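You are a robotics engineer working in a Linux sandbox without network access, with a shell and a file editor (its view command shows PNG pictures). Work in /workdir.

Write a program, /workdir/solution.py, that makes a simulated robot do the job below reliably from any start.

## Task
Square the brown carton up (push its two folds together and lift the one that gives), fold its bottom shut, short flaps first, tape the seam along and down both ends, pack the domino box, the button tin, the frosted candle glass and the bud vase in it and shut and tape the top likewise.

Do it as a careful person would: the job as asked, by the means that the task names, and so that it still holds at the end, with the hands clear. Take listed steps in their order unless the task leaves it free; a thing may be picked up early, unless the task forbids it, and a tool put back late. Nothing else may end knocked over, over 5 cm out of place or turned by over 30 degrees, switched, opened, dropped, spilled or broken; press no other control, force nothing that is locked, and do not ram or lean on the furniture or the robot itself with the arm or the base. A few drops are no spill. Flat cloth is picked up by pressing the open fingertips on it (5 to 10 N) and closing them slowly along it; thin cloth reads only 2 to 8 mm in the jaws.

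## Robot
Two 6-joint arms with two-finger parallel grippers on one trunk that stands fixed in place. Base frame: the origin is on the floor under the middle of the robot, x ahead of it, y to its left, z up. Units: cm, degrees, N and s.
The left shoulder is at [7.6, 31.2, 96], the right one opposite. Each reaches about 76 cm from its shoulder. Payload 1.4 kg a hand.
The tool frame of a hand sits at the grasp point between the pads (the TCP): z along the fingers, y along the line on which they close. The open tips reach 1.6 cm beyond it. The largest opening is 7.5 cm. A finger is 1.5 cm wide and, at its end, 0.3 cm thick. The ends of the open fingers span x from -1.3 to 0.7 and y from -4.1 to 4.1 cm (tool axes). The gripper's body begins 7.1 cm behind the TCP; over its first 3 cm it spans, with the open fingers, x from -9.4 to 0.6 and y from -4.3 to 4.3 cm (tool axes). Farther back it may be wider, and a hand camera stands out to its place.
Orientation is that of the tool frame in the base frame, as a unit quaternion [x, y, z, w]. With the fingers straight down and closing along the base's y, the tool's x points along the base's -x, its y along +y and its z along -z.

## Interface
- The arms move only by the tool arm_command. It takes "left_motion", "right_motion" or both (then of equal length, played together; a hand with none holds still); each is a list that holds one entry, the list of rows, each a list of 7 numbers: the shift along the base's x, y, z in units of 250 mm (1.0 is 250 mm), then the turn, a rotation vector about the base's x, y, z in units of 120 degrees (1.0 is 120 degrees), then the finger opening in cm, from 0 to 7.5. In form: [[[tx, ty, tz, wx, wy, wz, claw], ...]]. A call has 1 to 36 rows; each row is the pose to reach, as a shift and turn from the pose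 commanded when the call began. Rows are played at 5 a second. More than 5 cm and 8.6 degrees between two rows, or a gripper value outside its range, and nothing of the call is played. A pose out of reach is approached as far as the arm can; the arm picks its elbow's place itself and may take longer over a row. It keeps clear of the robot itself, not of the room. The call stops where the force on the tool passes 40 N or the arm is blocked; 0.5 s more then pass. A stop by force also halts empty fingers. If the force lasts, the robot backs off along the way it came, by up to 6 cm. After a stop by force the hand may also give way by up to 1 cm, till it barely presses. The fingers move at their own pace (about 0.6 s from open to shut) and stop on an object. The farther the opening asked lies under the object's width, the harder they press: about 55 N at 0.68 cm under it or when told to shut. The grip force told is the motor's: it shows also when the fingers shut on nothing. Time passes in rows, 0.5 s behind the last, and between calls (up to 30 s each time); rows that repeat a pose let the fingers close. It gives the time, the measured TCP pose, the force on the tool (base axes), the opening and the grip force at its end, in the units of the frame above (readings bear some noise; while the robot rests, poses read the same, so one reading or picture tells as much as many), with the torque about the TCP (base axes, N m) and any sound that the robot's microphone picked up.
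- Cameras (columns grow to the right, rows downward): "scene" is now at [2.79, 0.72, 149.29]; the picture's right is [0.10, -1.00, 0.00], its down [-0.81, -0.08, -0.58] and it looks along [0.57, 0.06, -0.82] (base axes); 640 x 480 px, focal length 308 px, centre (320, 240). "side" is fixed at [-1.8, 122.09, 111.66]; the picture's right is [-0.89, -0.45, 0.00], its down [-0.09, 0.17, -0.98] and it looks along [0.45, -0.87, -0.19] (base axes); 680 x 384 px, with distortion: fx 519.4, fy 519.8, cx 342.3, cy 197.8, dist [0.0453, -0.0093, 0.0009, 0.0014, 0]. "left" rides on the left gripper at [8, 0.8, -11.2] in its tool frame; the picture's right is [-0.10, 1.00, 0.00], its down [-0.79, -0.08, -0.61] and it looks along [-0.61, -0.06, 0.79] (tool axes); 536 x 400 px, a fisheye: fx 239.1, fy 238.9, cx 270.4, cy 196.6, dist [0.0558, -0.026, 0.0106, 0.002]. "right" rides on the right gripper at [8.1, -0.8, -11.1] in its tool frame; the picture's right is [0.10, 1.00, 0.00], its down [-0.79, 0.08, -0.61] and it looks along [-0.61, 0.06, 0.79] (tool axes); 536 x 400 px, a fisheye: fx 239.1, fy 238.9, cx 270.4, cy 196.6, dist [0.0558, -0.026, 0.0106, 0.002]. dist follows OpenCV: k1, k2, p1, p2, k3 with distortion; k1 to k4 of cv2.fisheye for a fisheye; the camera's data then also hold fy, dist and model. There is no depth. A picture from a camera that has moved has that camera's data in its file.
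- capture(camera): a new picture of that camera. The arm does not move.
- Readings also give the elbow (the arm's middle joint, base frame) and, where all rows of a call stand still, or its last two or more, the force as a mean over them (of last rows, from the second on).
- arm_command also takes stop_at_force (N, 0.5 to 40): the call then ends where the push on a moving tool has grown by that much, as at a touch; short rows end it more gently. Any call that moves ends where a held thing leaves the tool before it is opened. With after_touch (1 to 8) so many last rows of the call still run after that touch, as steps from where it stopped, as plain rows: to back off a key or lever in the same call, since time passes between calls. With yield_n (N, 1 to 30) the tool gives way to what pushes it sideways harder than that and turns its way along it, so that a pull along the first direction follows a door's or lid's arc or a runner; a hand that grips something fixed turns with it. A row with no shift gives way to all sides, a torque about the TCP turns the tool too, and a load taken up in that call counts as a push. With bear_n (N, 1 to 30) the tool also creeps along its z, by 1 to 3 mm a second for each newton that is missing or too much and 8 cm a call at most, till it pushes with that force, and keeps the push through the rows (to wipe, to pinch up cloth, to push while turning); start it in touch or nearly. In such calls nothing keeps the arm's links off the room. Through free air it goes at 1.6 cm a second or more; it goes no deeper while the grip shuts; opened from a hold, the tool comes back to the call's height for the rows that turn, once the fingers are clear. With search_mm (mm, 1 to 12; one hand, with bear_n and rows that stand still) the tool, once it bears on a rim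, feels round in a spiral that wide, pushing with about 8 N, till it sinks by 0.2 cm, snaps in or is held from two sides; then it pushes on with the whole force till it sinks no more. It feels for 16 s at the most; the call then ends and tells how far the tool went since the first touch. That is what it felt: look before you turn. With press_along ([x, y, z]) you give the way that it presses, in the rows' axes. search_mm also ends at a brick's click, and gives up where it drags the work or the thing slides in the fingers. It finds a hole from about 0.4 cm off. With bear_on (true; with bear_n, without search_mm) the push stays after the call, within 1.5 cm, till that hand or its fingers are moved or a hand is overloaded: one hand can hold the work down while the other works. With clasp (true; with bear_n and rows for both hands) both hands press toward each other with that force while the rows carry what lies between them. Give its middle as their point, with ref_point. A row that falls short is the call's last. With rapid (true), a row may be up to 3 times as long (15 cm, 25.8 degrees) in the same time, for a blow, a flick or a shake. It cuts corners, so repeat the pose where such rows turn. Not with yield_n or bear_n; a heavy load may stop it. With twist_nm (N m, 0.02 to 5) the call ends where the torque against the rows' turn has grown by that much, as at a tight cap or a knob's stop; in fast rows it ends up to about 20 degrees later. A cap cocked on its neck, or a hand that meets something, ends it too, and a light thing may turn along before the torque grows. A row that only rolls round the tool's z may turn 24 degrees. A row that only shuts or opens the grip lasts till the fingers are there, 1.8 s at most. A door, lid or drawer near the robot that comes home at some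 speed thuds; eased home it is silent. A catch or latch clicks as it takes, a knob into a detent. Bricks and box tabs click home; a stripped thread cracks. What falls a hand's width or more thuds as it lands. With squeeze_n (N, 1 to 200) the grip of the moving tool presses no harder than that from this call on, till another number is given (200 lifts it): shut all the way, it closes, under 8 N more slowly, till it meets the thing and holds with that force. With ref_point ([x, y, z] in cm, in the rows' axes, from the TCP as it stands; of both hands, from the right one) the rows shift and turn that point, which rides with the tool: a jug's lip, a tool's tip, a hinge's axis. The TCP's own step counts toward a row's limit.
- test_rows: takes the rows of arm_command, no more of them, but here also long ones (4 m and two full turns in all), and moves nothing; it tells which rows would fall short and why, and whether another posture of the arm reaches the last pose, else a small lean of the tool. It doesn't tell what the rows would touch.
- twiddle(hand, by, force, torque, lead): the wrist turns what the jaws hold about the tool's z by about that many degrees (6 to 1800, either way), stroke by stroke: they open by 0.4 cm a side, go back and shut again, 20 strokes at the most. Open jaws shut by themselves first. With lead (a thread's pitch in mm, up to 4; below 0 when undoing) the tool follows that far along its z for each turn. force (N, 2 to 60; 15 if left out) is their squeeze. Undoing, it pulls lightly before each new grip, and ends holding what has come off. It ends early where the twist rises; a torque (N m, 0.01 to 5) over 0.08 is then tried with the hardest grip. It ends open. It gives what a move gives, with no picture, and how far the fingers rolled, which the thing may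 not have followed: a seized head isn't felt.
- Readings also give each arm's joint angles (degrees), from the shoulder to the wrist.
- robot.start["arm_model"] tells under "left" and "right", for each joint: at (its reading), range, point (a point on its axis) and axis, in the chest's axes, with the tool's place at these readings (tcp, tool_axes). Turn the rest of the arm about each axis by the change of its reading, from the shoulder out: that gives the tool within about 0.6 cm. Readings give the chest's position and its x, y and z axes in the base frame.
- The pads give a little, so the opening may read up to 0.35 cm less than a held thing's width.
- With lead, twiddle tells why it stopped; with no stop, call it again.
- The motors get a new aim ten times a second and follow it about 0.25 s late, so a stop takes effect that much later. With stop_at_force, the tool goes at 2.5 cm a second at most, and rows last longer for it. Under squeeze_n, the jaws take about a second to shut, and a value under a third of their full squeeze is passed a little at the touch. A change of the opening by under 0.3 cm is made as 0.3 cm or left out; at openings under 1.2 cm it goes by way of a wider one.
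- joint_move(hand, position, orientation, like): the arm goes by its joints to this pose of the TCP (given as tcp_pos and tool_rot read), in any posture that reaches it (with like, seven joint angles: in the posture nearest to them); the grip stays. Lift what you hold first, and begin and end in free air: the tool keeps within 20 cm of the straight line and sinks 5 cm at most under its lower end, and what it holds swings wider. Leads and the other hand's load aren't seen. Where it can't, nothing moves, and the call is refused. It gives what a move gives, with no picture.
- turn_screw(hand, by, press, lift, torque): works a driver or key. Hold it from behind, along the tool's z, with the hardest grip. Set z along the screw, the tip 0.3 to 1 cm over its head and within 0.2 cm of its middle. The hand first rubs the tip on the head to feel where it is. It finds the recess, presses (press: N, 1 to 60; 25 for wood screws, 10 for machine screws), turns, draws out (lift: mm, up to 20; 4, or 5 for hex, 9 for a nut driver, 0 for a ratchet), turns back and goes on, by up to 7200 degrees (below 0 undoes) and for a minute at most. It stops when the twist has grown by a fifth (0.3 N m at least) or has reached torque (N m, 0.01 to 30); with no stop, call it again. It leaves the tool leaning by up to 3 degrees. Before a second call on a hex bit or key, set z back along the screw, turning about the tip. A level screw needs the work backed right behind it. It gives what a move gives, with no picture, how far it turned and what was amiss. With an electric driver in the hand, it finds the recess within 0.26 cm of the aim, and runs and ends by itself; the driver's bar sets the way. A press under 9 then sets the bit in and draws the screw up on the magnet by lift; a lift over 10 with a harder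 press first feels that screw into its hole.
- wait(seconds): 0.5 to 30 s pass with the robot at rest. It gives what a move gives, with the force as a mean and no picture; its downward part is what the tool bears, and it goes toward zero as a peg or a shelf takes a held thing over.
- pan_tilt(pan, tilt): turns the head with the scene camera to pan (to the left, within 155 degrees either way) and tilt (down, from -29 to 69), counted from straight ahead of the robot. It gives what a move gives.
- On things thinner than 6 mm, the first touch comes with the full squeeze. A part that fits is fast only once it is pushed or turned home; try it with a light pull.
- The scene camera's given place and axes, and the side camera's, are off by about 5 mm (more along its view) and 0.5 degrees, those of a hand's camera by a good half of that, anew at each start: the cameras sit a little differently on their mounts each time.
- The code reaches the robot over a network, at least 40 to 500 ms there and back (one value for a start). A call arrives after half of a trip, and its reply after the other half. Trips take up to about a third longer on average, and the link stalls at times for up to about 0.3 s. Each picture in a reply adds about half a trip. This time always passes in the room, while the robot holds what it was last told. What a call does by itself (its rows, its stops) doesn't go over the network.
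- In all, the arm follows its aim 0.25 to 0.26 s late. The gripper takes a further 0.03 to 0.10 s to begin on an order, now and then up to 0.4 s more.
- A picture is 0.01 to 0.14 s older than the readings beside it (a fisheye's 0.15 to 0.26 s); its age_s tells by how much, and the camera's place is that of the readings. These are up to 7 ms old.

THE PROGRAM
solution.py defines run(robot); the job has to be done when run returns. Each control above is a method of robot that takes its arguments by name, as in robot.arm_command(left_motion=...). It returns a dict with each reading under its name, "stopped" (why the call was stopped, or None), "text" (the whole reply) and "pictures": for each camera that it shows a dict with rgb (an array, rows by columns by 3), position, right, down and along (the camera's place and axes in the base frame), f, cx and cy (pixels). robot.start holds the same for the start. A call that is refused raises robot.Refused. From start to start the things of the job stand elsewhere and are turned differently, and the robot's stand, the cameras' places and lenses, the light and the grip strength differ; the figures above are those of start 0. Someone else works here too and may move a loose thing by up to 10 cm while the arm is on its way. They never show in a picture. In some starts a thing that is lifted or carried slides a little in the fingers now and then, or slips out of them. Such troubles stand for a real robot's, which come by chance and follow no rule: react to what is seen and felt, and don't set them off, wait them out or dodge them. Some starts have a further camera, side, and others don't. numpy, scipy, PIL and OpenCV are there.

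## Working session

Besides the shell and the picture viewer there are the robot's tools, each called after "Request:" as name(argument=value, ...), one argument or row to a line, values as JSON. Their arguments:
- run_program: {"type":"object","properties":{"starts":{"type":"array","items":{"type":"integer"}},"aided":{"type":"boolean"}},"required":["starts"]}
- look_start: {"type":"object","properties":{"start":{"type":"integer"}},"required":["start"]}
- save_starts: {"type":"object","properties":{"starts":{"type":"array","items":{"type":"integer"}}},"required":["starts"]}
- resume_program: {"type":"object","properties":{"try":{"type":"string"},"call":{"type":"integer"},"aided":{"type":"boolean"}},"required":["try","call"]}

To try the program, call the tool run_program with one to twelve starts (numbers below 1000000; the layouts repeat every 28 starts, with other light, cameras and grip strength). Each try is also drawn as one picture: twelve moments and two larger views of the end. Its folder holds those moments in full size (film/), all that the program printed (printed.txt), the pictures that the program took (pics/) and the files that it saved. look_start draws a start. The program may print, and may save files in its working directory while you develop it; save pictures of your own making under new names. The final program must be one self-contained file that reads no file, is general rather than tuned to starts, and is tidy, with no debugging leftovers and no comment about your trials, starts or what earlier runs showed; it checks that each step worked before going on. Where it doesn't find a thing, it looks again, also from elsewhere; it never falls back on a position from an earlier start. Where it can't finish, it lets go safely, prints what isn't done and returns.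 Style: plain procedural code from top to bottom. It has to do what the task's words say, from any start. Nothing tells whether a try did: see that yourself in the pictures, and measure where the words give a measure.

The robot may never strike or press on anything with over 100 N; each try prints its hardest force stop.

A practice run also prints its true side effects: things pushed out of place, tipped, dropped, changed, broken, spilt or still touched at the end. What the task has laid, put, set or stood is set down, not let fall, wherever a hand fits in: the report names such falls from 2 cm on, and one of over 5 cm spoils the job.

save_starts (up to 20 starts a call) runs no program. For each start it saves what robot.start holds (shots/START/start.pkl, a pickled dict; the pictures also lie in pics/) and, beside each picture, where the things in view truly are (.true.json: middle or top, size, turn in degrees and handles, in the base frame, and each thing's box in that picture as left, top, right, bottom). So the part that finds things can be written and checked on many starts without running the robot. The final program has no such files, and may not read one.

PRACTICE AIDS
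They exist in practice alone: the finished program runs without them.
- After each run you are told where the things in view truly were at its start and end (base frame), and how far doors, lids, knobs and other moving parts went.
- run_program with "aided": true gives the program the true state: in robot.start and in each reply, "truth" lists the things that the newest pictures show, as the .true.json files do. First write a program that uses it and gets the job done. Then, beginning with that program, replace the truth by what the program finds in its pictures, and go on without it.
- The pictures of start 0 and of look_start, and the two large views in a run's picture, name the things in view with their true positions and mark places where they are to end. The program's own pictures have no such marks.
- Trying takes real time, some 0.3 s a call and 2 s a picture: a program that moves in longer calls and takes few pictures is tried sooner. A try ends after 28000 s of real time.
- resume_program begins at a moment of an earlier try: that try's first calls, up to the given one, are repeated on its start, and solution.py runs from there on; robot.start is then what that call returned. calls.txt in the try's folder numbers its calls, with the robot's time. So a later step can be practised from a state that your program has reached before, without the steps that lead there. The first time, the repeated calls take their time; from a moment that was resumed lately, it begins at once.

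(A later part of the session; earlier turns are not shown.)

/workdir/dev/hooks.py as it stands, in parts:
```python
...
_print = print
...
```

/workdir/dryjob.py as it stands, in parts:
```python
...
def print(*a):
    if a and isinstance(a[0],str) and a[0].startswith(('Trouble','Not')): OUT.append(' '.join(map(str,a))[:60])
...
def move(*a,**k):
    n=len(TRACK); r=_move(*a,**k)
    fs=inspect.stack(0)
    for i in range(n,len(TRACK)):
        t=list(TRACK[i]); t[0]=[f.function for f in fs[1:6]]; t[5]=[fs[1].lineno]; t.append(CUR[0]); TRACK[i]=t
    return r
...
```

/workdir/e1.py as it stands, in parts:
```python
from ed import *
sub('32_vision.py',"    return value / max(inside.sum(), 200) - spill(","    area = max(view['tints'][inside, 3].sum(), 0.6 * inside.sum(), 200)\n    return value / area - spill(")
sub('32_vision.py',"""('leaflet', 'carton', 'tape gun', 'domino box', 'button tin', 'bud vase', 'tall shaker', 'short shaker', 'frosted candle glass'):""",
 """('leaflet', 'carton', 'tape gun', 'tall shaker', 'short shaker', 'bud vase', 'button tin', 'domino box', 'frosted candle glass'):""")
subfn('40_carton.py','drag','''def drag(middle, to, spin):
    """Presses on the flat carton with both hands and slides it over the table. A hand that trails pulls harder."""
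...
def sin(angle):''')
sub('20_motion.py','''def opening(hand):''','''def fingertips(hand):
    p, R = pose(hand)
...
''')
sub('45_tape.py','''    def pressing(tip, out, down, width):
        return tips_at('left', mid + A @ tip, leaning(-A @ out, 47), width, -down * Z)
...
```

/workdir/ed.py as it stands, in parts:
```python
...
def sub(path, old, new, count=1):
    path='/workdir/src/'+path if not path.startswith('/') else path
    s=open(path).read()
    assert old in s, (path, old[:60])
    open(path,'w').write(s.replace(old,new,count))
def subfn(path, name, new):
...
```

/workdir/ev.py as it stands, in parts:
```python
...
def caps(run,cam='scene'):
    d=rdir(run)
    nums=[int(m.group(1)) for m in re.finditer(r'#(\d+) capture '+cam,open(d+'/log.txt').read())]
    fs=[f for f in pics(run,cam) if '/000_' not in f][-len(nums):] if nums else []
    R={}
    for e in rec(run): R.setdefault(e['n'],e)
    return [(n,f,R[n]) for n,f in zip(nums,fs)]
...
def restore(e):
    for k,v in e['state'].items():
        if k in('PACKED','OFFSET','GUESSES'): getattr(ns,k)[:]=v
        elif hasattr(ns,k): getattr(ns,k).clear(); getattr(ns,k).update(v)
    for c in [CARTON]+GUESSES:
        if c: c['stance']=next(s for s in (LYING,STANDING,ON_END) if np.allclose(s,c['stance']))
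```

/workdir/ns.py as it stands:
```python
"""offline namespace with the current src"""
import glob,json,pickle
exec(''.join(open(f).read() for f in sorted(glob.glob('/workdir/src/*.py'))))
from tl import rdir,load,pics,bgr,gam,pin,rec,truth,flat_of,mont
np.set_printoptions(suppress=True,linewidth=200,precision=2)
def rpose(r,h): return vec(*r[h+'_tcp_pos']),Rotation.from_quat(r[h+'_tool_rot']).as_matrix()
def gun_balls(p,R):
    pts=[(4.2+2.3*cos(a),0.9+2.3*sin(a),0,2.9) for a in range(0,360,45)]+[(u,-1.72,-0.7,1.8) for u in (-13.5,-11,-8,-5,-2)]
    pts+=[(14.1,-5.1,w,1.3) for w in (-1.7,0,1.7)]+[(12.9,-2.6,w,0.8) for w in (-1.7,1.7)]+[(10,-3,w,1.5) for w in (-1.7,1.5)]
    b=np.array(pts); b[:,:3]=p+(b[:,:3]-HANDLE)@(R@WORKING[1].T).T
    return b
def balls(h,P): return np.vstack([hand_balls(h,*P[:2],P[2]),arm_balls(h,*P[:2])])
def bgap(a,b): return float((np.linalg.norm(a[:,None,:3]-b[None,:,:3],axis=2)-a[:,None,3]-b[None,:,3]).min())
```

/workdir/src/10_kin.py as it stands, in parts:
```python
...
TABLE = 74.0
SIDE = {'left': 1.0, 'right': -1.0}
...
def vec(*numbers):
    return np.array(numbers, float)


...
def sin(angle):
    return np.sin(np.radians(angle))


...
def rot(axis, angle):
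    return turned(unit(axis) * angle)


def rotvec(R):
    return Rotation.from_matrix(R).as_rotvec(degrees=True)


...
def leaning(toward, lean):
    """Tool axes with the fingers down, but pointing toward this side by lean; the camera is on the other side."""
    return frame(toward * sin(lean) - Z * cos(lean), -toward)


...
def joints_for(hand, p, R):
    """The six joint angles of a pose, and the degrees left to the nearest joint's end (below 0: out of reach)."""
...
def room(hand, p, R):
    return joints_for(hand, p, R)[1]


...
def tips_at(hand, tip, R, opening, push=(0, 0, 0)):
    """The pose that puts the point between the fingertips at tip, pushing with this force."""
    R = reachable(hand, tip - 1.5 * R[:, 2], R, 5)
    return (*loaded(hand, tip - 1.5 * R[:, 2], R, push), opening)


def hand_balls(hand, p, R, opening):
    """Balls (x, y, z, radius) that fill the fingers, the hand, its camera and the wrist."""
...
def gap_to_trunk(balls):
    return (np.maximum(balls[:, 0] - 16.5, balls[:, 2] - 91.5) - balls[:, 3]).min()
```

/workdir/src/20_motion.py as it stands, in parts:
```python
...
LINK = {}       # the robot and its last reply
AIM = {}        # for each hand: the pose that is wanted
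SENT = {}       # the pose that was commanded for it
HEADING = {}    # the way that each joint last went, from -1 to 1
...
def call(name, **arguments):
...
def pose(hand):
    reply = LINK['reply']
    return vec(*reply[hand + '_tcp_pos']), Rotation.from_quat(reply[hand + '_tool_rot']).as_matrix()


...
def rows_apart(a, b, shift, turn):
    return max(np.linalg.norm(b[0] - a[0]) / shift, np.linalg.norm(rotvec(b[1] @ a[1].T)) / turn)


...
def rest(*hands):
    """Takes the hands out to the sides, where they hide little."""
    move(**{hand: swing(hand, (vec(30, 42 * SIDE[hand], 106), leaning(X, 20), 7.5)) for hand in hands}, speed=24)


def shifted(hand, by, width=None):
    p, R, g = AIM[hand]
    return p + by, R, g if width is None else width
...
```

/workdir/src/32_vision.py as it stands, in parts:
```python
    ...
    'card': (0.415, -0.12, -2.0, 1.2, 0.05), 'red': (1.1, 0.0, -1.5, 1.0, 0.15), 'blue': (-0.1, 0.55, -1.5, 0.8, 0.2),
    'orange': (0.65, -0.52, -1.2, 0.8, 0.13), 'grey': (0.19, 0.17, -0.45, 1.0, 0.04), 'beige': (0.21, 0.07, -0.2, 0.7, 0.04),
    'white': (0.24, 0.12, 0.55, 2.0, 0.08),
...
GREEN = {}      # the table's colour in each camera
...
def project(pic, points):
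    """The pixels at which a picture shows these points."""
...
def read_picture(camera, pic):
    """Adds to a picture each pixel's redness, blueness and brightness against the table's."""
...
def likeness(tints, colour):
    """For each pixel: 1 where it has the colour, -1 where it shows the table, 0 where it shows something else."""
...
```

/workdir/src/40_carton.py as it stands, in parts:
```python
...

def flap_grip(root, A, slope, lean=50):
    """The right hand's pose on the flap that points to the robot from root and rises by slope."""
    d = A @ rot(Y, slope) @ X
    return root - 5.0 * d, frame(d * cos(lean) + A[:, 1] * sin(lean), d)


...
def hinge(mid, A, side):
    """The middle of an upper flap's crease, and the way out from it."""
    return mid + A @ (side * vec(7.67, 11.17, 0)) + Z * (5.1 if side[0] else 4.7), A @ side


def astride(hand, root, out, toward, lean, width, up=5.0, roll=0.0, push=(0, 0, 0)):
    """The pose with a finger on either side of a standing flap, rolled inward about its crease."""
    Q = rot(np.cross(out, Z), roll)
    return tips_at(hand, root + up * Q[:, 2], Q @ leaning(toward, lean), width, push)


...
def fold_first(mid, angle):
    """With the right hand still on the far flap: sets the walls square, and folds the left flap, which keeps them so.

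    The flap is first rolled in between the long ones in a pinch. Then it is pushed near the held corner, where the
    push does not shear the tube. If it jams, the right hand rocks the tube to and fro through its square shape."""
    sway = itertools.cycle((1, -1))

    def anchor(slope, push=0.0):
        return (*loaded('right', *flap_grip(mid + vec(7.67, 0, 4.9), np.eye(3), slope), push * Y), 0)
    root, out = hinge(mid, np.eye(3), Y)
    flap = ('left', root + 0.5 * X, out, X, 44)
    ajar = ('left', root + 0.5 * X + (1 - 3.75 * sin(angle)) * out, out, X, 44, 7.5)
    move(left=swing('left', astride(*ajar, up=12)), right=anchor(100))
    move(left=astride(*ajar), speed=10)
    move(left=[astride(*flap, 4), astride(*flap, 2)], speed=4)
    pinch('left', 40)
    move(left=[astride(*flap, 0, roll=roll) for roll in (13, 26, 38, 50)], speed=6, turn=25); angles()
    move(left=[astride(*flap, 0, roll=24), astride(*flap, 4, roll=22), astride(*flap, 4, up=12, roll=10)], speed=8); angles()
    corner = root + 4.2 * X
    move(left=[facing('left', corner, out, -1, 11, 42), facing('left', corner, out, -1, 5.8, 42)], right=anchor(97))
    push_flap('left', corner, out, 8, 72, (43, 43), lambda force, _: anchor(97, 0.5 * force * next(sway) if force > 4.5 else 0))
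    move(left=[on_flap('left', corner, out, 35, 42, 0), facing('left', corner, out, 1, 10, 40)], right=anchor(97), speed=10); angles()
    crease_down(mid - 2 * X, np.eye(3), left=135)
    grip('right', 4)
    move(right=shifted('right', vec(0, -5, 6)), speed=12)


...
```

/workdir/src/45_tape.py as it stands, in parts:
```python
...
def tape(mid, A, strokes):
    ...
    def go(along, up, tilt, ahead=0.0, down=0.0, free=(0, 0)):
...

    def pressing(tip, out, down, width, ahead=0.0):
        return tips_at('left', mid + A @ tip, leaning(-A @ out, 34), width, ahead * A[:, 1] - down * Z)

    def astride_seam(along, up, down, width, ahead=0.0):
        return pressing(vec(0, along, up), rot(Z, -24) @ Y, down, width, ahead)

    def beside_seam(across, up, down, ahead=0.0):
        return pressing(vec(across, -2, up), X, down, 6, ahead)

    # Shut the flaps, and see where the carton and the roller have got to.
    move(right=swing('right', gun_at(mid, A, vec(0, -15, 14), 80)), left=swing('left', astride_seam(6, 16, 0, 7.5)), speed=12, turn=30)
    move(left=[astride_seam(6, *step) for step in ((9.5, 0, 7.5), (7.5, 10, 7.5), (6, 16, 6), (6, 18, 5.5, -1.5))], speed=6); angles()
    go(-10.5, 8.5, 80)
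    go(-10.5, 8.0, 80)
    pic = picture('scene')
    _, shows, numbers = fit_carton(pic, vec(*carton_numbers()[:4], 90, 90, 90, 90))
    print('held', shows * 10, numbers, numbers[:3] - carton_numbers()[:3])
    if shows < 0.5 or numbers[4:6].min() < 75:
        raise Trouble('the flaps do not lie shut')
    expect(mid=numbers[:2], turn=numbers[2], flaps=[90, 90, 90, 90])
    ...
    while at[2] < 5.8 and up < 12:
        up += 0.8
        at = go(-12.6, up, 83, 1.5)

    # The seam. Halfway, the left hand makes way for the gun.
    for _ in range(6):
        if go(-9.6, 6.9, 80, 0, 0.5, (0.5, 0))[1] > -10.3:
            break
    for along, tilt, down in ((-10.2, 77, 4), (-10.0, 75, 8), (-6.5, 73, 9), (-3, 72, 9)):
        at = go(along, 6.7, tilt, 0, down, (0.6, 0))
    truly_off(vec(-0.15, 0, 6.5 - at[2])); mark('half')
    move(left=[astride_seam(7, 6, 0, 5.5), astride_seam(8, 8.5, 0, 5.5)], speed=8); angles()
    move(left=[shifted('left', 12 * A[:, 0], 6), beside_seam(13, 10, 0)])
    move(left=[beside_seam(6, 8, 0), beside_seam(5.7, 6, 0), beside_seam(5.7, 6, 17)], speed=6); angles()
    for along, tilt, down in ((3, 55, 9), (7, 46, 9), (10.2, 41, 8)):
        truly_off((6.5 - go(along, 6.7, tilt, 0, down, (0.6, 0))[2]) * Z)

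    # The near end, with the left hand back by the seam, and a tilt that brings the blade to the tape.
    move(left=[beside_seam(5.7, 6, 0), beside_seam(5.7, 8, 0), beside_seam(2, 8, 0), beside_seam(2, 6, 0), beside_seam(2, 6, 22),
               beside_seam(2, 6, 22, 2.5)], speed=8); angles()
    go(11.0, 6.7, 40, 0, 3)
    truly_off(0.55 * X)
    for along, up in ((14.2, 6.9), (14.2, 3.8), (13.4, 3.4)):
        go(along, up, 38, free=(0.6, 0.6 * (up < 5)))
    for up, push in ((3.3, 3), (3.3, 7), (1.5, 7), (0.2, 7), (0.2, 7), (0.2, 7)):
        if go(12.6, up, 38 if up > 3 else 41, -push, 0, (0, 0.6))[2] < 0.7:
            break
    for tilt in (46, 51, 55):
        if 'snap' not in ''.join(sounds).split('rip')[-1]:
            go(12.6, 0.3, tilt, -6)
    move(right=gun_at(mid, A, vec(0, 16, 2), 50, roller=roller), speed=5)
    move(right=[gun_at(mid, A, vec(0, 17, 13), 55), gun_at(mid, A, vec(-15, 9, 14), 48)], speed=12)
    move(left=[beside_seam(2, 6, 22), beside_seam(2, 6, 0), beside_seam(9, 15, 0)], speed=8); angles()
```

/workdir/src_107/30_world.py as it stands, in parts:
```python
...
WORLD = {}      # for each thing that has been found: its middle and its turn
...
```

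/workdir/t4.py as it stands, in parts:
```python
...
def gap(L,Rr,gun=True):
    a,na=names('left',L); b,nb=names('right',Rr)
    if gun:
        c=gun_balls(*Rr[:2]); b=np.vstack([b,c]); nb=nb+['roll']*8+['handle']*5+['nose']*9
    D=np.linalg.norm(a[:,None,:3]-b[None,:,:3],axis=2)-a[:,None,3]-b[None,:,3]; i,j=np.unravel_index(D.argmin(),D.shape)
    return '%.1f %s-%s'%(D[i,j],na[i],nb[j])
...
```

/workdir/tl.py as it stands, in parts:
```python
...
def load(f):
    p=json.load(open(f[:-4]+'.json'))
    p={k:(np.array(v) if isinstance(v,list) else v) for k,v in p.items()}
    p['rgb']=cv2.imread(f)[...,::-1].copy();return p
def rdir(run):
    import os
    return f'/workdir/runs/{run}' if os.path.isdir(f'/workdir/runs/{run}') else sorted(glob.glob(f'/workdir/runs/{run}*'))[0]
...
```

```bash
cd /workdir && python - <<'E'
from ed import *
f='45_tape.py'
sub(f, """    def pressing(tip, out, down, width, ahead=0.0):
        return tips_at('left', mid + A @ tip, leaning(-A @ out, 34), width, ahead * A[:, 1] - down * Z)

    def astride_seam(along, up, down, width, ahead=0.0):
        return pressing(vec(0, along, up), rot(Z, -24) @ Y, down, width, ahead)

    def beside_seam(across, up, down, ahead=0.0):
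        return pressing(vec(across, -2, up), X, down, 6, ahead)
""", """    def astride_seam(along, up, down, width, lean, ahead=0.0):
        return tips_at('left', mid + A @ vec(0, along, up), leaning(-A @ rot(Z, -24) @ Y, lean), width, ahead * A[:, 1] - down * Z)

    def beside_seam(across, up, down, lean, ahead=0.0):
        return tips_at('left', mid + A @ vec(across, -2, up), leaning(-A[:, 0], lean), 6, ahead * A[:, 1] - down * Z)
""")
sub(f, "astride_seam(6, 16, 0, 7.5))", "astride_seam(5.5, 16, 0, 7.5, 34))")
sub(f, "[astride_seam(6, *step) for step in ((9.5, 0, 7.5), (7.5, 10, 7.5), (6, 16, 6), (6, 18, 5.5, -1.5))]",
       "[astride_seam(5.5, *step) for step in ((9.5, 0, 7.5, 34), (7.5, 10, 7.5, 34), (6, 16, 6, 34), (6, 18, 5.5, 34, -1.5))]")
sub(f, """    for along, tilt, down in ((-10.2, 77, 4), (-10.0, 75, 8), (-6.5, 73, 9), (-3, 72, 9)):
        at = go(along, 6.7, tilt, 0, down, (0.6, 0))
""", """    for along, tilt, down in ((-10.2, 77, 4), (-10.0, 75, 8), (-7.5, 73, 9)):
        go(along, 6.7, tilt, 0, down, (0.6, 0))
    move(left=astride_seam(6, 6, 14, 5.5, 47), speed=6, turn=20)
    at = go(-3, 6.7, 72, 0, 9, (0.6, 0))
""")
sub(f, "[astride_seam(7, 6, 0, 5.5), astride_seam(8, 8.5, 0, 5.5)]", "[astride_seam(7, 6, 0, 5.5, 47), astride_seam(8, 8.5, 0, 5.5, 47)]")
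sub(f, "beside_seam(13, 10, 0)]", "beside_seam(13, 10, 0, 47)]")
sub(f, "[beside_seam(6, 8, 0), beside_seam(5.7, 6, 0), beside_seam(5.7, 6, 17)]", "[beside_seam(*step, 47) for step in ((6, 8, 0), (5.7, 6, 0), (5.7, 6, 17))]")
sub(f, """[beside_seam(5.7, 6, 0), beside_seam(5.7, 8, 0), beside_seam(2, 8, 0), beside_seam(2, 6, 0), beside_seam(2, 6, 22),
               beside_seam(2, 6, 22, 2.5)]""", """[beside_seam(*step) for step in ((5.7, 6, 0, 47), (5.7, 8, 0, 47), (2, 8, 0, 34), (2, 6, 0, 34), (2, 6, 20, 34),
                                               (2, 6, 20, 34, 2.5))]""")
sub(f, "[beside_seam(2, 6, 22), beside_seam(2, 6, 0), beside_seam(9, 15, 0)]", "[beside_seam(*step) for step in ((2, 6, 20, 34), (2, 6, 0, 34), (9, 15, 0, 47))]")
E
./py dryjob.py 1 15 2 7 2>&1 | tail -20; for s in 7 14 8; do echo == $s; grep -v '^#' runs/109_start$s/log.txt | grep -A3 '^IN' | cut -c1-140 | grep -v '^--' | head -24; done
```

```text
1 (0, 0) ok 7s se:domi se:bud  se:fros drag se:butt | arms/fold_first@1000 1.3
15 (5, 0) ok 6s se:butt se:bud  se:fros drag | tall shak/square_up@866 1.3, arms/fold_first@1000 1.3
2 (15, 0) ok 4s drag se:domi se:butt se:fros | tall shak/square_up@865 1.3, arms/fold_first@1000 1.2
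7 (15, -10) ok 17s se:domi se:fros drag draw:butt se:bud  se:butt | arms/fold_first@1000 0.8, carton/take@769 -0.6, carton/shift@748 -0.1
== 7
IN make_room:1536 <genexpr>:1536
Trouble: the frosted candle glass is not where it was
MARK 3 make_room  28 t=54
    see 8450/0.99 (1) [47.7 -9.6 74.3] turn -4.6 shear -88.7 flaps [0.0, 0.0, 0.0, 0.0] ERR [-0.1 -0.4 -0.3] 0.5 max 0.7
IN open_carton:1579 fold_first:1000
Trouble: a pose was out of reach
MARK 10 open_carton  114 t=237
    see 8156/0.94 8453/0.95 8048/0.81 (4) [42.6 -4.3 86.6] turn -7.1 shear -13.2 flaps [0.0, -2.0, 18.0, 16.0] ERR [-0.1 -0.  -0. ] -0.2 max
IN open_carton:1579 fold_first:1000
Trouble: a pose was out of reach
MARK 10 open_carton  127 t=270
    see 8742/0.99 8356/0.87 8749/0.99 (3) [42.5 -7.5 86.6] turn 4.5 shear -11.0 flaps [0.0, -2.0, 24.0, 1.0] ERR [-0.  -0.1 -0. ] 0.3 max 0.
IN shut_long_flaps:1626 fold:1023 push_flap:940
Trouble: a pose was out of reach
MARK 12 shut_long_flaps  202 t=430
    see 5283/0.99 5367/0.99 (2) [47.2 -3.3 86.6] turn 71.6 shear -2.0 flaps [1.0, 6.0, 95.0, 98.0] ERR [-0.4 -0.1 -0. ] 0.4 max 0.5
== 14
IN make_room:1536 <genexpr>:1536
Trouble: the button tin is not where it was
MARK 3 make_room  28 t=46
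    see 6129/1.00 (1) [53.4 -2.9 74.3] turn 100.2 shear -88.7 flaps [0.0, 0.0, 0.0, 0.0]
IN make_room:1536 <genexpr>:1536
Trouble: the frosted candle glass is not where it was
MARK 3 make_room  50 t=88
    see 6128/1.00 (1) [53.4 -2.9 74.3] turn 100.2 shear -88.7 flaps [0.0, 0.0, 0.0, 0.0]
== 8
```

```bash
cd /workdir && L=runs/109_start7/log.txt; awk '/^#10[2-9] /{f=1} /^#114 /{f=0} f' $L | cut -c1-330; echo; awk '/^#19[4-9] /{f=1} /^#201 /{f=0} f' $L | cut -c1-330; grep -h 'hand sees' runs/109_*/log.txt | grep -v gun | cut -c10-80 | sort | column -c 200
```

```text
#102 t=202 | L [36.1  4.8 97.3] e[ 0.9 -0.4 -0. ] r[-1. -1.  0.] F[-1.  2.  2.] g0.27  
     wall 46.1 bot -6 -3 -0 -0 [41.5 -3.7 87. ] -42.1
#103 t=206 | L [36.5 -4.5 97. ] e[-2.4  0.9 -1.9] r[4. 8. 1.] F[ 3. -1.  2.] g0.27 | R [48.5  1.2 97.4] e[ 3.  -0.5  0.5] r[-1. -8. -2.] F[-5.  1. -0.] g0.27  
     wall 123.7 bot -1 1 -0 -0 [42.5 -3.6 86.8] 34.3
#104 t=209 | L [34.4  1.6 97.3] e[ 0.1  0.  -0. ] r[0. 0. 1.] F[ 0. -0. -0.] g0.27 | R [49.9 -4.3 97.4] e[-0.3  1.1  0.9] r[2. 0. 0.] F[ 1. -2. -1.] g0.27  
     wall 78.8 bot -2 -3 -0 -0 [41.8 -2.9 87.1] -9.8
#105 t=211 | L [34.2  1.8 97.1] e[-0.1  0.2 -0.2] r[0. 0. 0.] F[ 0. -0.  0.] g5.03  
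#106 t=213 | L [ 34.3   1.7 104.9] e[-0.   0.1  0.1] r[-0. -0. -0.] F[-0. -0. -0.] g5.03  
     wall 73.7 bot -1 -2 -0 -0 [42.  -2.4 87.2] -13.6
MARK bent 106 t=213
#107 t=216 | L [ 41.5   6.8 104.2] e[-0.   0.1 -0.1] r[ 0.  1. -1.] F[0. 0. 0.] g7.49 | R [50.6 -4.9 97.1] e[0.1 0.5 0.7] r[ 1. -1.  1.] F[-0. -0. -1.] g0.27  
#108 t=218 | L [41.2  7.  97.3] e[-0.3  0.2 -0.1] r[0. 0. 0.] F[ 1. -0. -1.] g7.49  
#109 t=221 | L [41.4  6.1 97.3] e[-0.1  0.3 -0.1] r[1. 0. 0.] F[ 0. -0. -0.] g2.03  
#110 t=223 | L [41.3  5.7 97.3] e[-0.2 -0.  -0. ] r[ 0.  0. -0.] F[ 1.  0. -0.] g0.27  
     wall 86.3 bot -1 -3 2 -0 [42.1 -5.  87.2] -0.7
#111 t=227 | L [41.2  1.6 95.3] e[-0.2  0.4  0.1] r[-3.  2.  1.] F[1. 0. 1.] g0.27  ['left hand out of reach, approached as far as the arm can: row 12 (row 12: the arm would meet the other arm; short by 0.3 cm and 3.0 degrees)']
#112 joint_move 
IN open_carton:1579 fold_first:1000
Trouble: a pose was out of reach
#113 t=232 | L [ 36.7   2.9 103.8] e[ 0.2 -0.2 -0.2] r[-0. -0.  0.] F[-1. -0.  1.] g2.50 | R [ 45.4 -10.  103.7] e[-0.2 -0.1 -0.3] r[-0.  1.  0.] F[ 0. -0.  1.] g2.46  

#194 t=414 | L [51.   7.7 91.3] e[-0.3  0.3 -0.3] r[2. 3. 1.] F[ 2. -2.  0.] g5.97 | R [ 43.2 -16.4  98.6] e[ 0.   0.1 -0.2] r[ 0.  0. -0.] F[-0. -0.  1.] g4.02  
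#195 t=415 | L [50.2  5.4 91.8] e[-0.3  0.7  0.1] r[2. 3. 1.] F[ 2. -2. -1.] g5.97 | R [ 44.2 -13.5  98.4] e[-0.1 -0.   0.1] r[ 0. -0.  0.] F[-0. -0. -0.] g4.02  
#196 t=417 | L [50.2  5.1 92. ] e[0.3 1.5 0. ] r[3. 2. 2.] F[ 2. -4. -2.] g5.97 | R [ 45.  -11.8  98.6] e[-0.3 -1.   0.1] r[-1.  1. -1.] F[ 1.  1. -1.] g4.02  
     wall 87.4 bot 8 6 99 99 [48.1 -3.8 86.8] 69.4
    push -1.9 2.2 5.5 0.0
#197 t=418 | L [50.3  5.2 92. ] e[0.2 1.2 0.1] r[3. 2. 2.] F[ 2. -4. -2.] g5.97 | R [ 45.  -11.4  98.8] e[-0.6 -1.9  0.1] r[-3.  2. -1.] F[ 1.  3. -1.] g4.02  
     wall 87.4 bot 10 7 98 98 [48.1 -3.8 86.8] 69.0
    push 2.0 3.3 5.6 0.0
#198 t=419 | L [50.3  5.4 91.8] e[ 0.4  1.9 -0.2] r[3. 2. 3.] F[ 2. -4. -1.] g5.97 | R [ 45.3 -10.8  98.8] e[-0.6 -2.2  0.2] r[-4.  2. -1.] F[ 1.  4. -1.] g4.02  ['left hand out of reach, approached as far as the arm can: row 1 (row 1: joint 4 at its end (1 is at the shoulder); short by 1.3 cm and 3.0 degrees)']
#199 joint_move 
#200 joint_move 
IN shut_long_flaps:1626 fold:1023 push_flap:940
Trouble: a pose was out of reachbash: column: command not found
```

```bash
cd /workdir && cat > t5.py <<'E'
from ev import *
for e in rec('109_start7'):
    if 195<=e['n']<=200:
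        restore(e)
        print(e['n'], e['r']['left_joint angles'], 'aim', joints_for('left',*e['aim']['left'][:2]), 'sent', joints_for('left',*e['state']['SENT']['left'][:2])[0])
import pickle
s=pickle.load(open('shots/7/start.pkl','rb'))
print([(j['range']) for j in s['arm_model']['left']['joints']] if 'joints' in s['arm_model']['left'] else s['arm_model']['left'])
E
./py t5.py | cut -c1-900; grep -h 'hand sees' runs/109_*/log.txt | grep -v gun | cut -c10-80 | sort | paste - - ; grep -h -o "row [0-9]*: [^;]*; short by[^)]*" runs/10[1-9]*/log.txt | sed 's/row [0-9]*: //' | sort | uniq -c
```

```text
195 [20.5, 59.8, 0.0, 31.5, 86.8, 49.3, -87.0] aim (array([ 20.92,  57.08,  37.37,  81.34,  48.61, -87.93]), np.float64(6.661863769315829)) sent [ 21.17  58.38  36.42  82.54  47.86 -87.18]
196 [20.7, 60.7, 0.0, 29.7, 87.4, 48.6, -86.4] aim (array([ 21.73,  57.07,  37.37,  81.25,  46.5 , -87.93]), np.float64(6.746474781343409)) sent [ 21.98  58.37  36.41  82.12  45.75 -87.18]
197 [20.6, 61.1, 0.0, 28.8, 87.9, 48.8, -86.4] aim (array([ 21.46,  57.08,  37.37,  81.28,  47.19, -87.93]), np.float64(6.718939597877565)) sent [ 21.49  58.37  36.43  82.25  47.94 -87.18]
199 [20.0, 61.0, 0.0, 29.2, 87.9, 48.9, -86.5] aim (array([ 20.39,  60.67,  30.03,  87.33,  48.73, -86.25]), np.float64(0.6665520297948859)) sent [ 20.39  60.67  30.03  87.33  48.73 -86.25]
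200 [20.0, 61.0, 0.0, 29.2, 87.9, 48.9, -86.5] aim (array([ 20.39,  60.67,  30.03,  87.33,  48.73, -86.25]), np.float64(0.6665520297948859)) sent [ 20.39  60.67  30.03  87.33  48.73 -86.25]
200 [20.0, 61.0, 0.0, 29.2, 87.9, 48.9, -86.5] aim (array([ 20.39,  60.67,  30.03,  87.33,  48.73, -86.25]), np.float64(0.6665520297948859)) sent [ 20.39  60.67  30.03  87.33  48.73 -86.25]
{'at': [-28.46, 5.43, 0.0, 100.87, 74.28, 90.67, -27.78], 'range': [[-148.0, 173.0], [-88.0, 118.0], [0.0, 0.0], [2.0, 175.0], [-88.0, 88.0], [2.0, 178.0], [-118.0, 118.0]], 'point': [[6.0, 30.0, -4.09], [7.76, 30.95, 0.0], [7.76, 30.95, 0.0], [9.95, 32.14, 26.28], [32.11, 44.15, 25.16], [35.51, 46.0, 17.72], [31.99, 44.14, 14.23]], 'axis': [[0.0, 0.0, -1.0], [-0.4765, 0.8792, 0.0], [0.0, 0.0, 0.0], [-0.4765, 0.8792, 0.0], [-0.4765, 0.8792, 0.0], [0.8791, 0.4765, -0.01], [0.0144, -0.0055, 0.9999]], 'slides': [False, False, False, False, False, False, False], 'tcp': [27.4, 44.16, 1.2], 'tool_axes': [[-0.9998, -0.0118, 0.0143], [-0.0117, 0.9999, 0.0056], [-0.0144, 0.0055, -0.9999]]}
 bud vase 6.5 [ 0.4 -0.7] 0.0	 bud vase 7.0 [0.6 1.6] 0.0
 bud vase 7.9 [0.3 1.4] 0.0	 bud vase 7.9 [2.5 1.5] 0.0
 bud vase 8.3 [1.3 2.3] 0.0	 bud vase 8.7 [1.7 2.2] 0.0
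 bud vase 9.0 [0.5 1.2] 0.0	 button tin 4.0 [3.2 4.4] -9.8
 button tin 6.9 [ 0.1 -0.2] -9.8	 button tin 7.0 [2.8 1.6] 0.0
 button tin 7.2 [1.6 0. ] -6.0	 button tin 7.2 [1.6 0.2] -13.5
 button tin 7.3 [ 1.4 -0.2] -7.5	 domino box 5.4 [1.  0.2] -2.2
 domino box 6.3 [0.9 0.4] 0.0	 domino box 6.4 [ 0.4 -0.1] 1.5
 domino box 6.7 [0.9 0.8] -2.2	 frosted candle glass 1.3 [0.7 0.5] 0.0
 frosted candle glass 1.4 [0.8 1.6] 0.0	 frosted candle glass 1.5 [1.2 2. ] 0.0
 frosted candle glass 1.6 [0.4 0.2] 0.0	 frosted candle glass 2.2 [0.8 2. ] 0.0
 frosted candle glass 2.2 [1.1 2.4] 0.0	 frosted candle glass 5.1 [0.8 1.2] 0.0
 frosted candle glass 7.3 [1.8 0. ] 0.0	 frosted candle glass 8.2 [ 0.8 -0.6] 0.0
 frosted candle glass 8.4 [0.5 0.4] 0.0	
      2 joint 4 at its end (1 is at the shoulder); short by 0.9 cm and 1.0 degrees
      1 joint 4 at its end (1 is at the shoulder); short by 1.0 cm and 0.0 degrees
      1 joint 4 at its end (1 is at the shoulder); short by 1.2 cm and 1.0 degrees
      1 joint 4 at its end (1 is at the shoulder); short by 1.2 cm and 5.0 degrees
      1 joint 4 at its end (1 is at the shoulder); short by 1.3 cm and 3.0 degrees
      1 joint 4 at its end (1 is at the shoulder); short by 1.4 cm and 6.0 degrees
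      1 joint 4 at its end (1 is at the shoulder); short by 1.7 cm and 2.0 degrees
      1 joint 5 at its end (1 is at the shoulder); short by 0.8 cm and 1.0 degrees
      1 the arm can't take that pose from this posture; short by 0.0 cm and 3.0 degre"]
      1 the arm can't take that pose from this posture; short by 0.5 cm and 1.0 deg"]
      1 the arm can't take that pose from this posture; short by 0.9 cm and 0.0 degree"]
      1 the arm is stretched; short by 1.0 cm and 4.0 degrees
      1 the arm is stretched; short by 1.9 cm and 3.0 degrees
      1 the arm is stretched; short by 2.3 cm and 6.0 degrees
      1 the arm would meet the other arm; short by 0.3 cm and 3.0 degrees
      1 the arm would meet the other arm; short by 0.5 cm and 4.0 degrees
      1 the arm would meet the robot's body; short by 0.4 cm and 1.0 degrees
      2 the arm would meet the robot's body; short by 0.6 cm and 1.0 degrees
      1 the arm would meet the robot's body; short by 0.8 cm and 2.0 degrees
      1 the arm would meet the robot's body; short by 0.9 cm and 2.0 degrees
```

```bash
cd /workdir && L=runs/109_start7/log.txt; awk '/^#112 /{f=1} /^#215 /{f=0} f' $L | grep '^#' | grep '| L\|joint_move' | sed 's/| R.*//' | cut -c1-100 | awk 'NR%3==0 || /joint/ || /^#12[0-9]/ || /^#19/'
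```

```text
#112 joint_move 
#114 t=237 | L [ 29.6  42.4 106.1] e[-0.4  0.4  0.1] r[2. 1. 2.] F[ 1. -1. -1.] g7.49 
#120 t=251 | L [ 41.5   5.4 104.4] e[-0.  -0.3 -0. ] r[ 0.  0. -1.] F[0. 0. 0.] g7.49 
#121 t=253 | L [41.2  5.7 97.2] e[-0.2  0.  -0.2] r[0. 0. 0.] F[ 0. -0.  0.] g7.49  
#122 t=255 | L [41.5  5.5 97.2] e[ 0.1 -0.2 -0.1] r[-0. -0.  0.] F[-1.  0.  1.] g2.03  
#123 t=257 | L [41.6  5.7 97.3] e[ 0.2 -0.1 -0. ] r[ 0. -1.  0.] F[-1. -0.  0.] g0.27  
#124 t=260 | L [41.4  1.7 95.5] e[-0.   0.5  0.3] r[-4.  1.  1.] F[1. 1. 2.] g0.27  ['left hand out 
#125 joint_move 
#126 t=266 | L [ 36.9   3.1 103.8] e[ 0.2 -0.  -0.2] r[-0. -0.  0.] F[-1. -0.  1.] g2.50 
#127 t=270 | L [ 29.7  42.6 106.4] e[-0.3  0.7  0.4] r[2. 0. 2.] F[ 1. -1. -2.] g7.49 
#133 t=284 | L [ 41.3   5.2 104.3] e[-0.2 -0.1 -0.1] r[ 0.  1. -1.] F[1. 0. 0.] g7.49 
#136 t=290 | L [41.4  5.6 97.7] e[-0.1 -0.2  0.3] r[-0. -1. -1.] F[ 1.  0. -1.] g0.27  
#139 t=301 | L [46.3  8.1 97.9] e[ 0.1  0.3 -0.3] r[1. 3. 0.] F[ 2. -1.  0.] g3.98 
#142 t=304 | L [46.3  3.3 96.8] e[0.4 0.7 0.6] r[0. 2. 1.] F[ 1. -3. -3.] g3.98 
#145 t=307 | L [46.2  2.1 95.4] e[0.8 0.3 2. ] r[-1.  0.  1.] F[ 2. -3. -6.] g3.98 
#148 t=312 | L [45.9  1.5 92.9] e[ 1.  -0.8  2.6] r[-3. -1.  0.] F[ 1. -2. -6.] g3.98 
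#151 t=320 | L [40.3  1.8 89.8] e[ 1.  -2.4  2.3] r[-6. -1. -1.] F[ 1.  2. -6.] g3.98  
#158 t=337 | L [ 41.9  12.5 103.8] e[-0.2  0.4  0.2] r[1. 3. 2.] F[ 2. -1. -1.] g6.12 
#161 t=342 | L [42.5  8.  91.7] e[ 0.1  1.4 -0.2] r[3. 3. 2.] F[ 1. -3. -2.] g6.12 
#164 t=345 | L [42.4  8.1 91.7] e[ 0.   1.7 -0.2] r[3. 3. 3.] F[ 1. -4. -2.] g6.12 
#167 t=348 | L [42.4  8.1 91.7] e[ 0.   1.3 -0.1] r[3. 3. 3.] F[ 2. -3. -2.] g6.12 
#170 t=352 | L [42.4  8.2 91.7] e[0.1 0.7 0.1] r[1. 3. 2.] F[ 1. -2. -2.] g6.12 
#173 t=360 | L [ 30.3  42.2 106.4] e[0.3 0.2 0.4] r[-2.  0.  1.] F[ 0.  1. -2.] g7.49 
#177 t=371 | L [42.6  3.7 87.8] e[ 0.3 -2.1  0.9] r[-5.  1.  0.] F[ 2.  3. -3.] g4.10  
#182 t=384 | L [ 29.7  42.2 106.2] e[-0.3  0.2  0.1] r[-3.  1.  2.] F[ 1.  1. -1.] g7.49 
#187 t=395 | L [35.1 -2.7 97. ] e[-0.1 -0.   0.2] r[-0.  2. -0.] F[ 2. -0. -1.] g0.27  
#190 t=402 | L [ 40.9 -10.1 105.7] e[0.3 0.  0.9] r[-4.  0.  1.] F[ 1.  1. -1.] g5.03  
#191 t=407 | L [ 29.8  41.9 106. ] e[-0.2 -0.1 -0.1] r[-3.  1.  2.] F[ 0.  1. -0.] g7.49 
#193 t=412 | L [ 51.5   9.  104.1] e[-0.1  0.2  0.2] r[1. 3. 2.] F[ 3. -2. -0.] g5.97 
#194 t=414 | L [51.   7.7 91.3] e[-0.3  0.3 -0.3] r[2. 3. 1.] F[ 2. -2.  0.] g5.97 
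#195 t=415 | L [50.2  5.4 91.8] e[-0.3  0.7  0.1] r[2. 3. 1.] F[ 2. -2. -1.] g5.97 
#196 t=417 | L [50.2  5.1 92. ] e[0.3 1.5 0. ] r[3. 2. 2.] F[ 2. -4. -2.] g5.97 
#197 t=418 | L [50.3  5.2 92. ] e[0.2 1.2 0.1] r[3. 2. 2.] F[ 2. -4. -2.] g5.97 
#198 t=419 | L [50.3  5.4 91.8] e[ 0.4  1.9 -0.2] r[3. 2. 3.] F[ 2. -4. -1.] g5.97 
#199 joint_move 
#200 joint_move 
#204 t=436 | L [ 50.7   9.3 103.5] e[-0.2  0.  -0.3] r[0. 0. 0.] F[-0.  0.  1.] g6.01 
#207 t=440 | L [49.6  5.3 91.9] e[ 0.2  1.3 -0.1] r[2. 0. 1.] F[-0. -3. -1.] g5.97 
#210 t=444 | L [49.8  5.3 91.9] e[ 0.6  1.7 -0.2] r[3. 0. 2.] F[-0. -3. -1.] g5.97 
#213 t=447 | L [49.8  5.3 91.9] e[ 0.7  1.9 -0.3] r[ 3. -0.  2.] F[-1. -4. -1.] g6.01 
```

```bash
cd /workdir && cat > t5.py <<'E'
from ev import *
import sys
for run in sys.argv[1:]:
  o={'left':[],'right':[]}; last={}
  for e in rec(run):
    for h in SIDE:
        a=e['aim'][h]
        at=np.allclose(a[0],vec(30,42*SIDE[h],106))
        if at and not last.get(h):
            p,R=rpose(e['r'],h); o[h].append('%d:%.1f/%.0f'%(e['n'],np.linalg.norm(p-a[0]),np.linalg.norm(rotvec(R@a[1].T))))
        last[h]=at
  for h in SIDE: print(run,h,*o[h])
E
./py t5.py 109_start8 109_start14 109_start7; ./py - <<'E' 2>/dev/null
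from ev import *
t={}
for e in rec('109_start7'):
    if e['n'] in (111,112,124,125,197,198,199,200): print(e['n'],e['r']['time'])
E
```

```text
109_start8 left 1:0.2/1 7:0.2/1 52:0.4/1 77:0.4/2 85:0.2/1 100:0.3/0 116:0.5/1 153:0.6/1 170:0.4/1 179:0.4/1 188:0.2/1 205:0.4/1 224:0.5/1 302:0.3/1 310:0.2/1 324:0.3/1 351:0.2/1 367:0.4/1 416:0.3/1 432:0.2/1 439:0.2/1 450:0.1/1 459:0.2/1 475:0.3/1 494:0.4/1 560:0.2/1
109_start8 right 1:0.3/1 7:0.3/1 21:0.7/1 38:0.2/1 52:0.3/1 69:0.3/1 116:0.3/1 153:0.1/1 170:0.2/1 179:0.2/1 205:0.1/0 224:0.2/1 239:0.4/1 302:0.1/1 310:0.2/0 324:0.4/0 335:0.2/1 383:0.2/1 399:0.2/1 416:0.2/1 432:0.1/1 439:0.3/1 450:0.2/1 475:0.1/0 494:0.2/1 560:0.2/1 575:0.6/1
109_start14 left 1:0.5/1 7:0.3/1 28:0.1/1 50:0.3/1 80:0.3/1 92:0.6/1 104:0.1/1 122:0.5/1 158:0.4/1 176:0.4/1 185:0.2/1 194:0.2/1 212:0.5/1 231:0.3/1 312:0.2/1 320:0.6/1 334:0.5/2 361:0.6/1 377:0.4/1 427:0.4/1 444:0.3/1 451:0.1/1 462:0.3/1 471:0.3/1 487:0.3/1 505:0.4/1 571:0.4/1
109_start14 right 1:0.3/1 7:0.3/1 21:0.5/0 28:0.2/0 44:0.7/2 50:0.2/1 66:0.3/1 80:0.2/1 92:0.5/0 104:0.3/0 122:0.4/1 158:0.3/0 176:0.4/1 185:0.4/1 212:0.2/1 231:0.1/1 246:0.2/1 312:0.2/1 320:0.4/1 334:0.2/1 345:0.2/1 393:0.1/0 409:0.2/1 427:0.2/1 444:0.3/0 451:0.3/1 462:0.2/0 487:0.2/1 505:0.3/1 571:0.2/1 586:0.4/1
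109_start7 left 1:0.4/1 7:0.1/0 28:0.2/1 58:0.4/1 91:0.3/1 114:0.6/3 127:0.8/3 155:0.3/3 173:0.5/3 182:0.4/3 191:0.2/3 202:0.3/1 219:0.3/1 236:0.3/1 315:0.4/0 323:0.6/1 337:0.3/1 364:0.2/0 374:0.3/1 390:0.4/1 405:0.1/0 454:0.1/1 470:0.1/1 477:0.3/1 488:0.3/1 497:0.3/1 513:0.3/1 531:0.4/1 598:0.4/1
109_start7 right 1:0.2/1 7:0.3/0 21:0.3/1 28:0.4/2 44:0.5/0 58:0.4/0 76:0.4/0 91:0.4/1 114:0.4/1 127:0.3/1 155:0.4/1 173:0.3/0 182:0.3/1 202:0.3/1 219:0.3/1 236:0.6/1 251:0.4/1 315:0.4/1 323:0.2/1 337:0.2/1 348:0.5/1 421:0.4/0 437:0.4/1 454:0.3/1 470:0.2/1 477:0.2/1 488:0.1/1 513:0.3/1 531:0.3/1 598:0.2/1 613:0.6/1
112 227.8
112 227.8
125 261.6
125 261.6
197 418.1
199 420.1
200 421.2
200 421.2
```

```bash
cd /workdir && cat > t6.py <<'E'
exec(open('/workdir/t4.py').read().split("if __name__")[0])
for fy,fx in ((-3.5,42),(-3.5,42.5),(-5,42.5)):
    mid=vec(fx,fy,TABLE+12.6); root,out=hinge(mid,np.eye(3),Y)
    for dx,lean,slope,rl in ((0.5,44,100,50),(0.5,44,103,50),(0,44,100,50),(0.5,48,100,50),(0.5,44,100,56),(0,47,100,53)):
        Rr=(*flap_grip(mid+vec(7.67,0,4.9),np.eye(3),slope,rl),0)
        o=[]
        for roll in (38,45,50):
            L=astride('left',root+dx*X,out,X,lean,0,roll=roll)
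            o.append(gap(L,Rr,False)+' rm %.0f'%room('left',*L[:2]))
        _print(fx,fy,dx,lean,slope,rl,'R rm %.0f'%room('right',*Rr[:2]),' | '.join(o), 'trunk %.1f'%gap_to_trunk(hand_balls('left',*L)))
E
./py t6.py
```

```text
42 -3.5 0.5 44 100 50 R rm 10 0.1 wrist-fore rm 22 | 0.6 wrist-fore rm 13 | 1.6 fore-fore rm 6 trunk 8.8
42 -3.5 0.5 44 103 50 R rm -13 -1.0 wrist-fore rm 22 | -1.8 wrist-fore rm 13 | -1.0 wrist-fore rm 6 trunk 8.8
42 -3.5 0 44 100 50 R rm 10 0.2 wrist-fore rm 22 | 0.6 wrist-fore rm 13 | 1.6 fore-fore rm 6 trunk 8.3
42 -3.5 0.5 48 100 50 R rm 10 0.7 wrist-fore rm 31 | 0.6 wrist-fore rm 23 | 1.5 wrist-fore rm 17 trunk 8.6
42 -3.5 0.5 44 100 56 R rm 21 1.2 wrist-fore rm 22 | 1.8 wrist-fore rm 13 | 2.7 fore-fore rm 6 trunk 8.8
42 -3.5 0 47 100 53 R rm 16 1.2 wrist-fore rm 28 | 1.6 wrist-fore rm 20 | 2.6 wrist-fore rm 14 trunk 8.1
42.5 -3.5 0.5 44 100 50 R rm 2 -0.4 wrist-fore rm 23 | -0.3 wrist-fore rm 14 | 0.7 wrist-fore rm 6 trunk 9.3
42.5 -3.5 0.5 44 103 50 R rm -17 -0.9 wrist-fore rm 23 | -1.9 wrist-fore rm 14 | -1.2 wrist-fore rm 6 trunk 9.3
42.5 -3.5 0 44 100 50 R rm 2 -0.3 wrist-fore rm 22 | -0.3 wrist-fore rm 13 | 0.7 wrist-fore rm 6 trunk 8.8
42.5 -3.5 0.5 48 100 50 R rm 2 0.2 wrist-fore rm 31 | -0.3 wrist-fore rm 24 | 0.5 wrist-fore rm 18 trunk 9.1
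42.5 -3.5 0.5 44 100 56 R rm 19 0.9 wrist-fore rm 23 | 1.4 wrist-fore rm 14 | 2.7 fore-fore rm 6 trunk 9.3
42.5 -3.5 0 47 100 53 R rm 13 0.9 wrist-fore rm 29 | 1.0 wrist-fore rm 21 | 1.9 wrist-fore rm 14 trunk 8.6
42.5 -5 0.5 44 100 50 R rm 6 -0.4 wrist-fore rm 18 | -0.1 wrist-fore rm 8 | 0.6 wrist-fore rm 9 trunk 9.2
42.5 -5 0.5 44 103 50 R rm -15 -1.6 wrist-fore rm 18 | -2.2 wrist-fore rm 8 | -1.6 wrist-fore rm 9 trunk 9.2
42.5 -5 0 44 100 50 R rm 6 -0.4 wrist-fore rm 18 | -0.1 wrist-fore rm 8 | 0.7 wrist-fore rm 9 trunk 8.7
42.5 -5 0.5 48 100 50 R rm 6 -0.1 wrist-fore rm 28 | -0.1 wrist-fore rm 19 | 0.9 wrist-fore rm 12 trunk 9.1
42.5 -5 0.5 44 100 56 R rm 17 0.7 wrist-fore rm 18 | 1.4 wrist-fore rm 8 | 2.4 wrist-fore rm 9 trunk 9.2
42.5 -5 0 47 100 53 R rm 12 0.7 wrist-fore rm 25 | 0.9 wrist-fore rm 16 | 2.1 wrist-fore rm 8 trunk 8.6
```

```bash
cd /workdir && python - <<'E'
from ed import *
sub('40_carton.py', "def flap_grip(root, A, slope, lean=50):", "def flap_grip(root, A, slope, lean=54):")
sub('40_carton.py', """    flap = ('left', root + 0.5 * X, out, X, 44)
    ajar = ('left', root + 0.5 * X + (1 - 3.75 * sin(angle)) * out, out, X, 44, 7.5)""", """    flap = ('left', root + 0.5 * X, out, X, 46)
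    ajar = ('left', root + 0.5 * X + (1 - 3.75 * sin(angle)) * out, out, X, 46, 7.5)""")
subfn('20_motion.py','halt','''
def send(hand):
    """Commands a hand's pose outright. Rows count from the commanded pose, and one that falls short shifts it."""
    call('joint_move', hand=hand, position=SENT[hand][0].tolist(), like=LINK['reply'][hand + '_joint angles'],
         orientation=Rotation.from_matrix(SENT[hand][1]).as_quat().tolist())


def halt(hands, stopped):
    """After a call that ended early: makes the poses at which the hands stand their commanded ones, as a stop does."""
    for hand in hands:
        SENT[hand], AIM[hand], HEADING[hand] = pose(hand), (*pose(hand), AIM[hand][2]), np.zeros(6)
    for hand in () if stopped else hands:
        send(hand)
''')
sub('20_motion.py', """7.5)) for hand in hands}, speed=24)
""", """7.5)) for hand in hands}, speed=24)
    for hand in hands:
        if rows_apart(pose(hand), AIM[hand], 0.8, 2.2) > 1:
            send(hand)
""")
sub('32_vision.py', "'grey': (0.19, 0.17, -0.45, 1.0, 0.04)", "'grey': (0.19, 0.17, -0.45, 1.0, 0.04)")
E
cat > t7.py <<'E'
from ev import *
import sys
# hand pictures of the glass with low scores
ims=[]
for run in ('109_start7','109_start14','109_start8','109_start10'):
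    txt=open(rdir(run)+'/log.txt').read()
    for cam in SIDE:
        for n,f,e in caps(run,cam):
            m=re.search(r'#%d capture \w+\nhand sees frosted candle glass ([\d.-]+)'%n,txt)
            if m:
                restore(e); raw=load(f); p=read_picture(cam,raw)
                c=project(p,vec(*WORLD['frosted candle glass'][0][:2],77.5)); x,y=int(c[0]),int(c[1])
                a=cv2.getRectSubPix(bgr(raw['rgb']),(180,180),(x,y)); t=cv2.getRectSubPix(np.ascontiguousarray(p['tints'][...,:3]),(180,180),(x,y))
                l=likeness(np.dstack([t,np.ones((180,180))]),'grey')
                cv2.putText(a,m.group(1),(2,14),0,0.5,(0,255,255),1)
                ims.append(np.vstack([a,np.dstack([(l*127+128).astype(np.uint8)]*3)]))
                print(run,n,cam,m.group(1),np.median(t[70:110,75:105].reshape(-1,3),axis=0).round(2).tolist(),GREEN[cam].round(2).tolist())
cv2.imwrite('v/a.png',np.hstack(ims[:8]))
E
./py t7.py; ./py dryjob.py 1 15 2 7 2>&1 | tail
```

```text
109_start7 26 right 1.4 [0.25999999046325684, -0.029999999329447746, -0.4099999964237213] [4.420000076293945, 4.599999904632568, 4.440000057220459]
109_start7 32 right 1.5 [0.23000000417232513, -0.0, -0.4000000059604645] [4.5, 4.679999828338623, 4.519999980926514]
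109_start7 426 right 7.3 [0.1599999964237213, 0.11999999731779099, -0.09000000357627869] [4.389999866485596, 4.570000171661377, 4.400000095367432]
109_start14 48 right 2.2 [0.18000000715255737, -0.0, -0.27000001072883606] [4.389999866485596, 4.53000020980835, 4.349999904632568]
109_start14 54 right 2.2 [0.1599999964237213, 0.009999999776482582, -0.27000001072883606] [4.380000114440918, 4.510000228881836, 4.340000152587891]
109_start14 398 right 8.2 [0.17000000178813934, 0.15000000596046448, 0.18000000715255737] [4.119999885559082, 4.260000228881836, 4.050000190734863]
109_start8 26 right 5.1 [0.14000000059604645, 0.10999999940395355, -0.11999999731779099] [4.409999847412109, 4.519999980926514, 4.300000190734863]
109_start8 388 right 8.4 [0.1599999964237213, 0.14000000059604645, 0.11999999731779099] [4.320000171661377, 4.440000057220459, 4.210000038146973]
109_start10 26 right 1.6 [0.1899999976158142, 0.07000000029802322, -0.11999999731779099] [4.239999771118164, 4.420000076293945, 4.239999771118164]
109_start10 32 right 1.3 [0.1899999976158142, 0.05999999865889549, -0.11999999731779099] [4.260000228881836, 4.429999828338623, 4.260000228881836]
1 (0, 0) ok 7s se:domi se:bud  se:fros drag se:butt | 
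15 (5, 0) ok 6s se:butt se:bud  se:fros drag | tall shak/square_up@874 1.3
2 (15, 0) ok 4s drag se:domi se:butt se:fros | tall shak/square_up@873 1.3
7 (15, -10) ok 16s se:domi se:fros drag draw:butt se:bud  se:butt | carton/take@777 -0.6, carton/shift@756 -0.1
```

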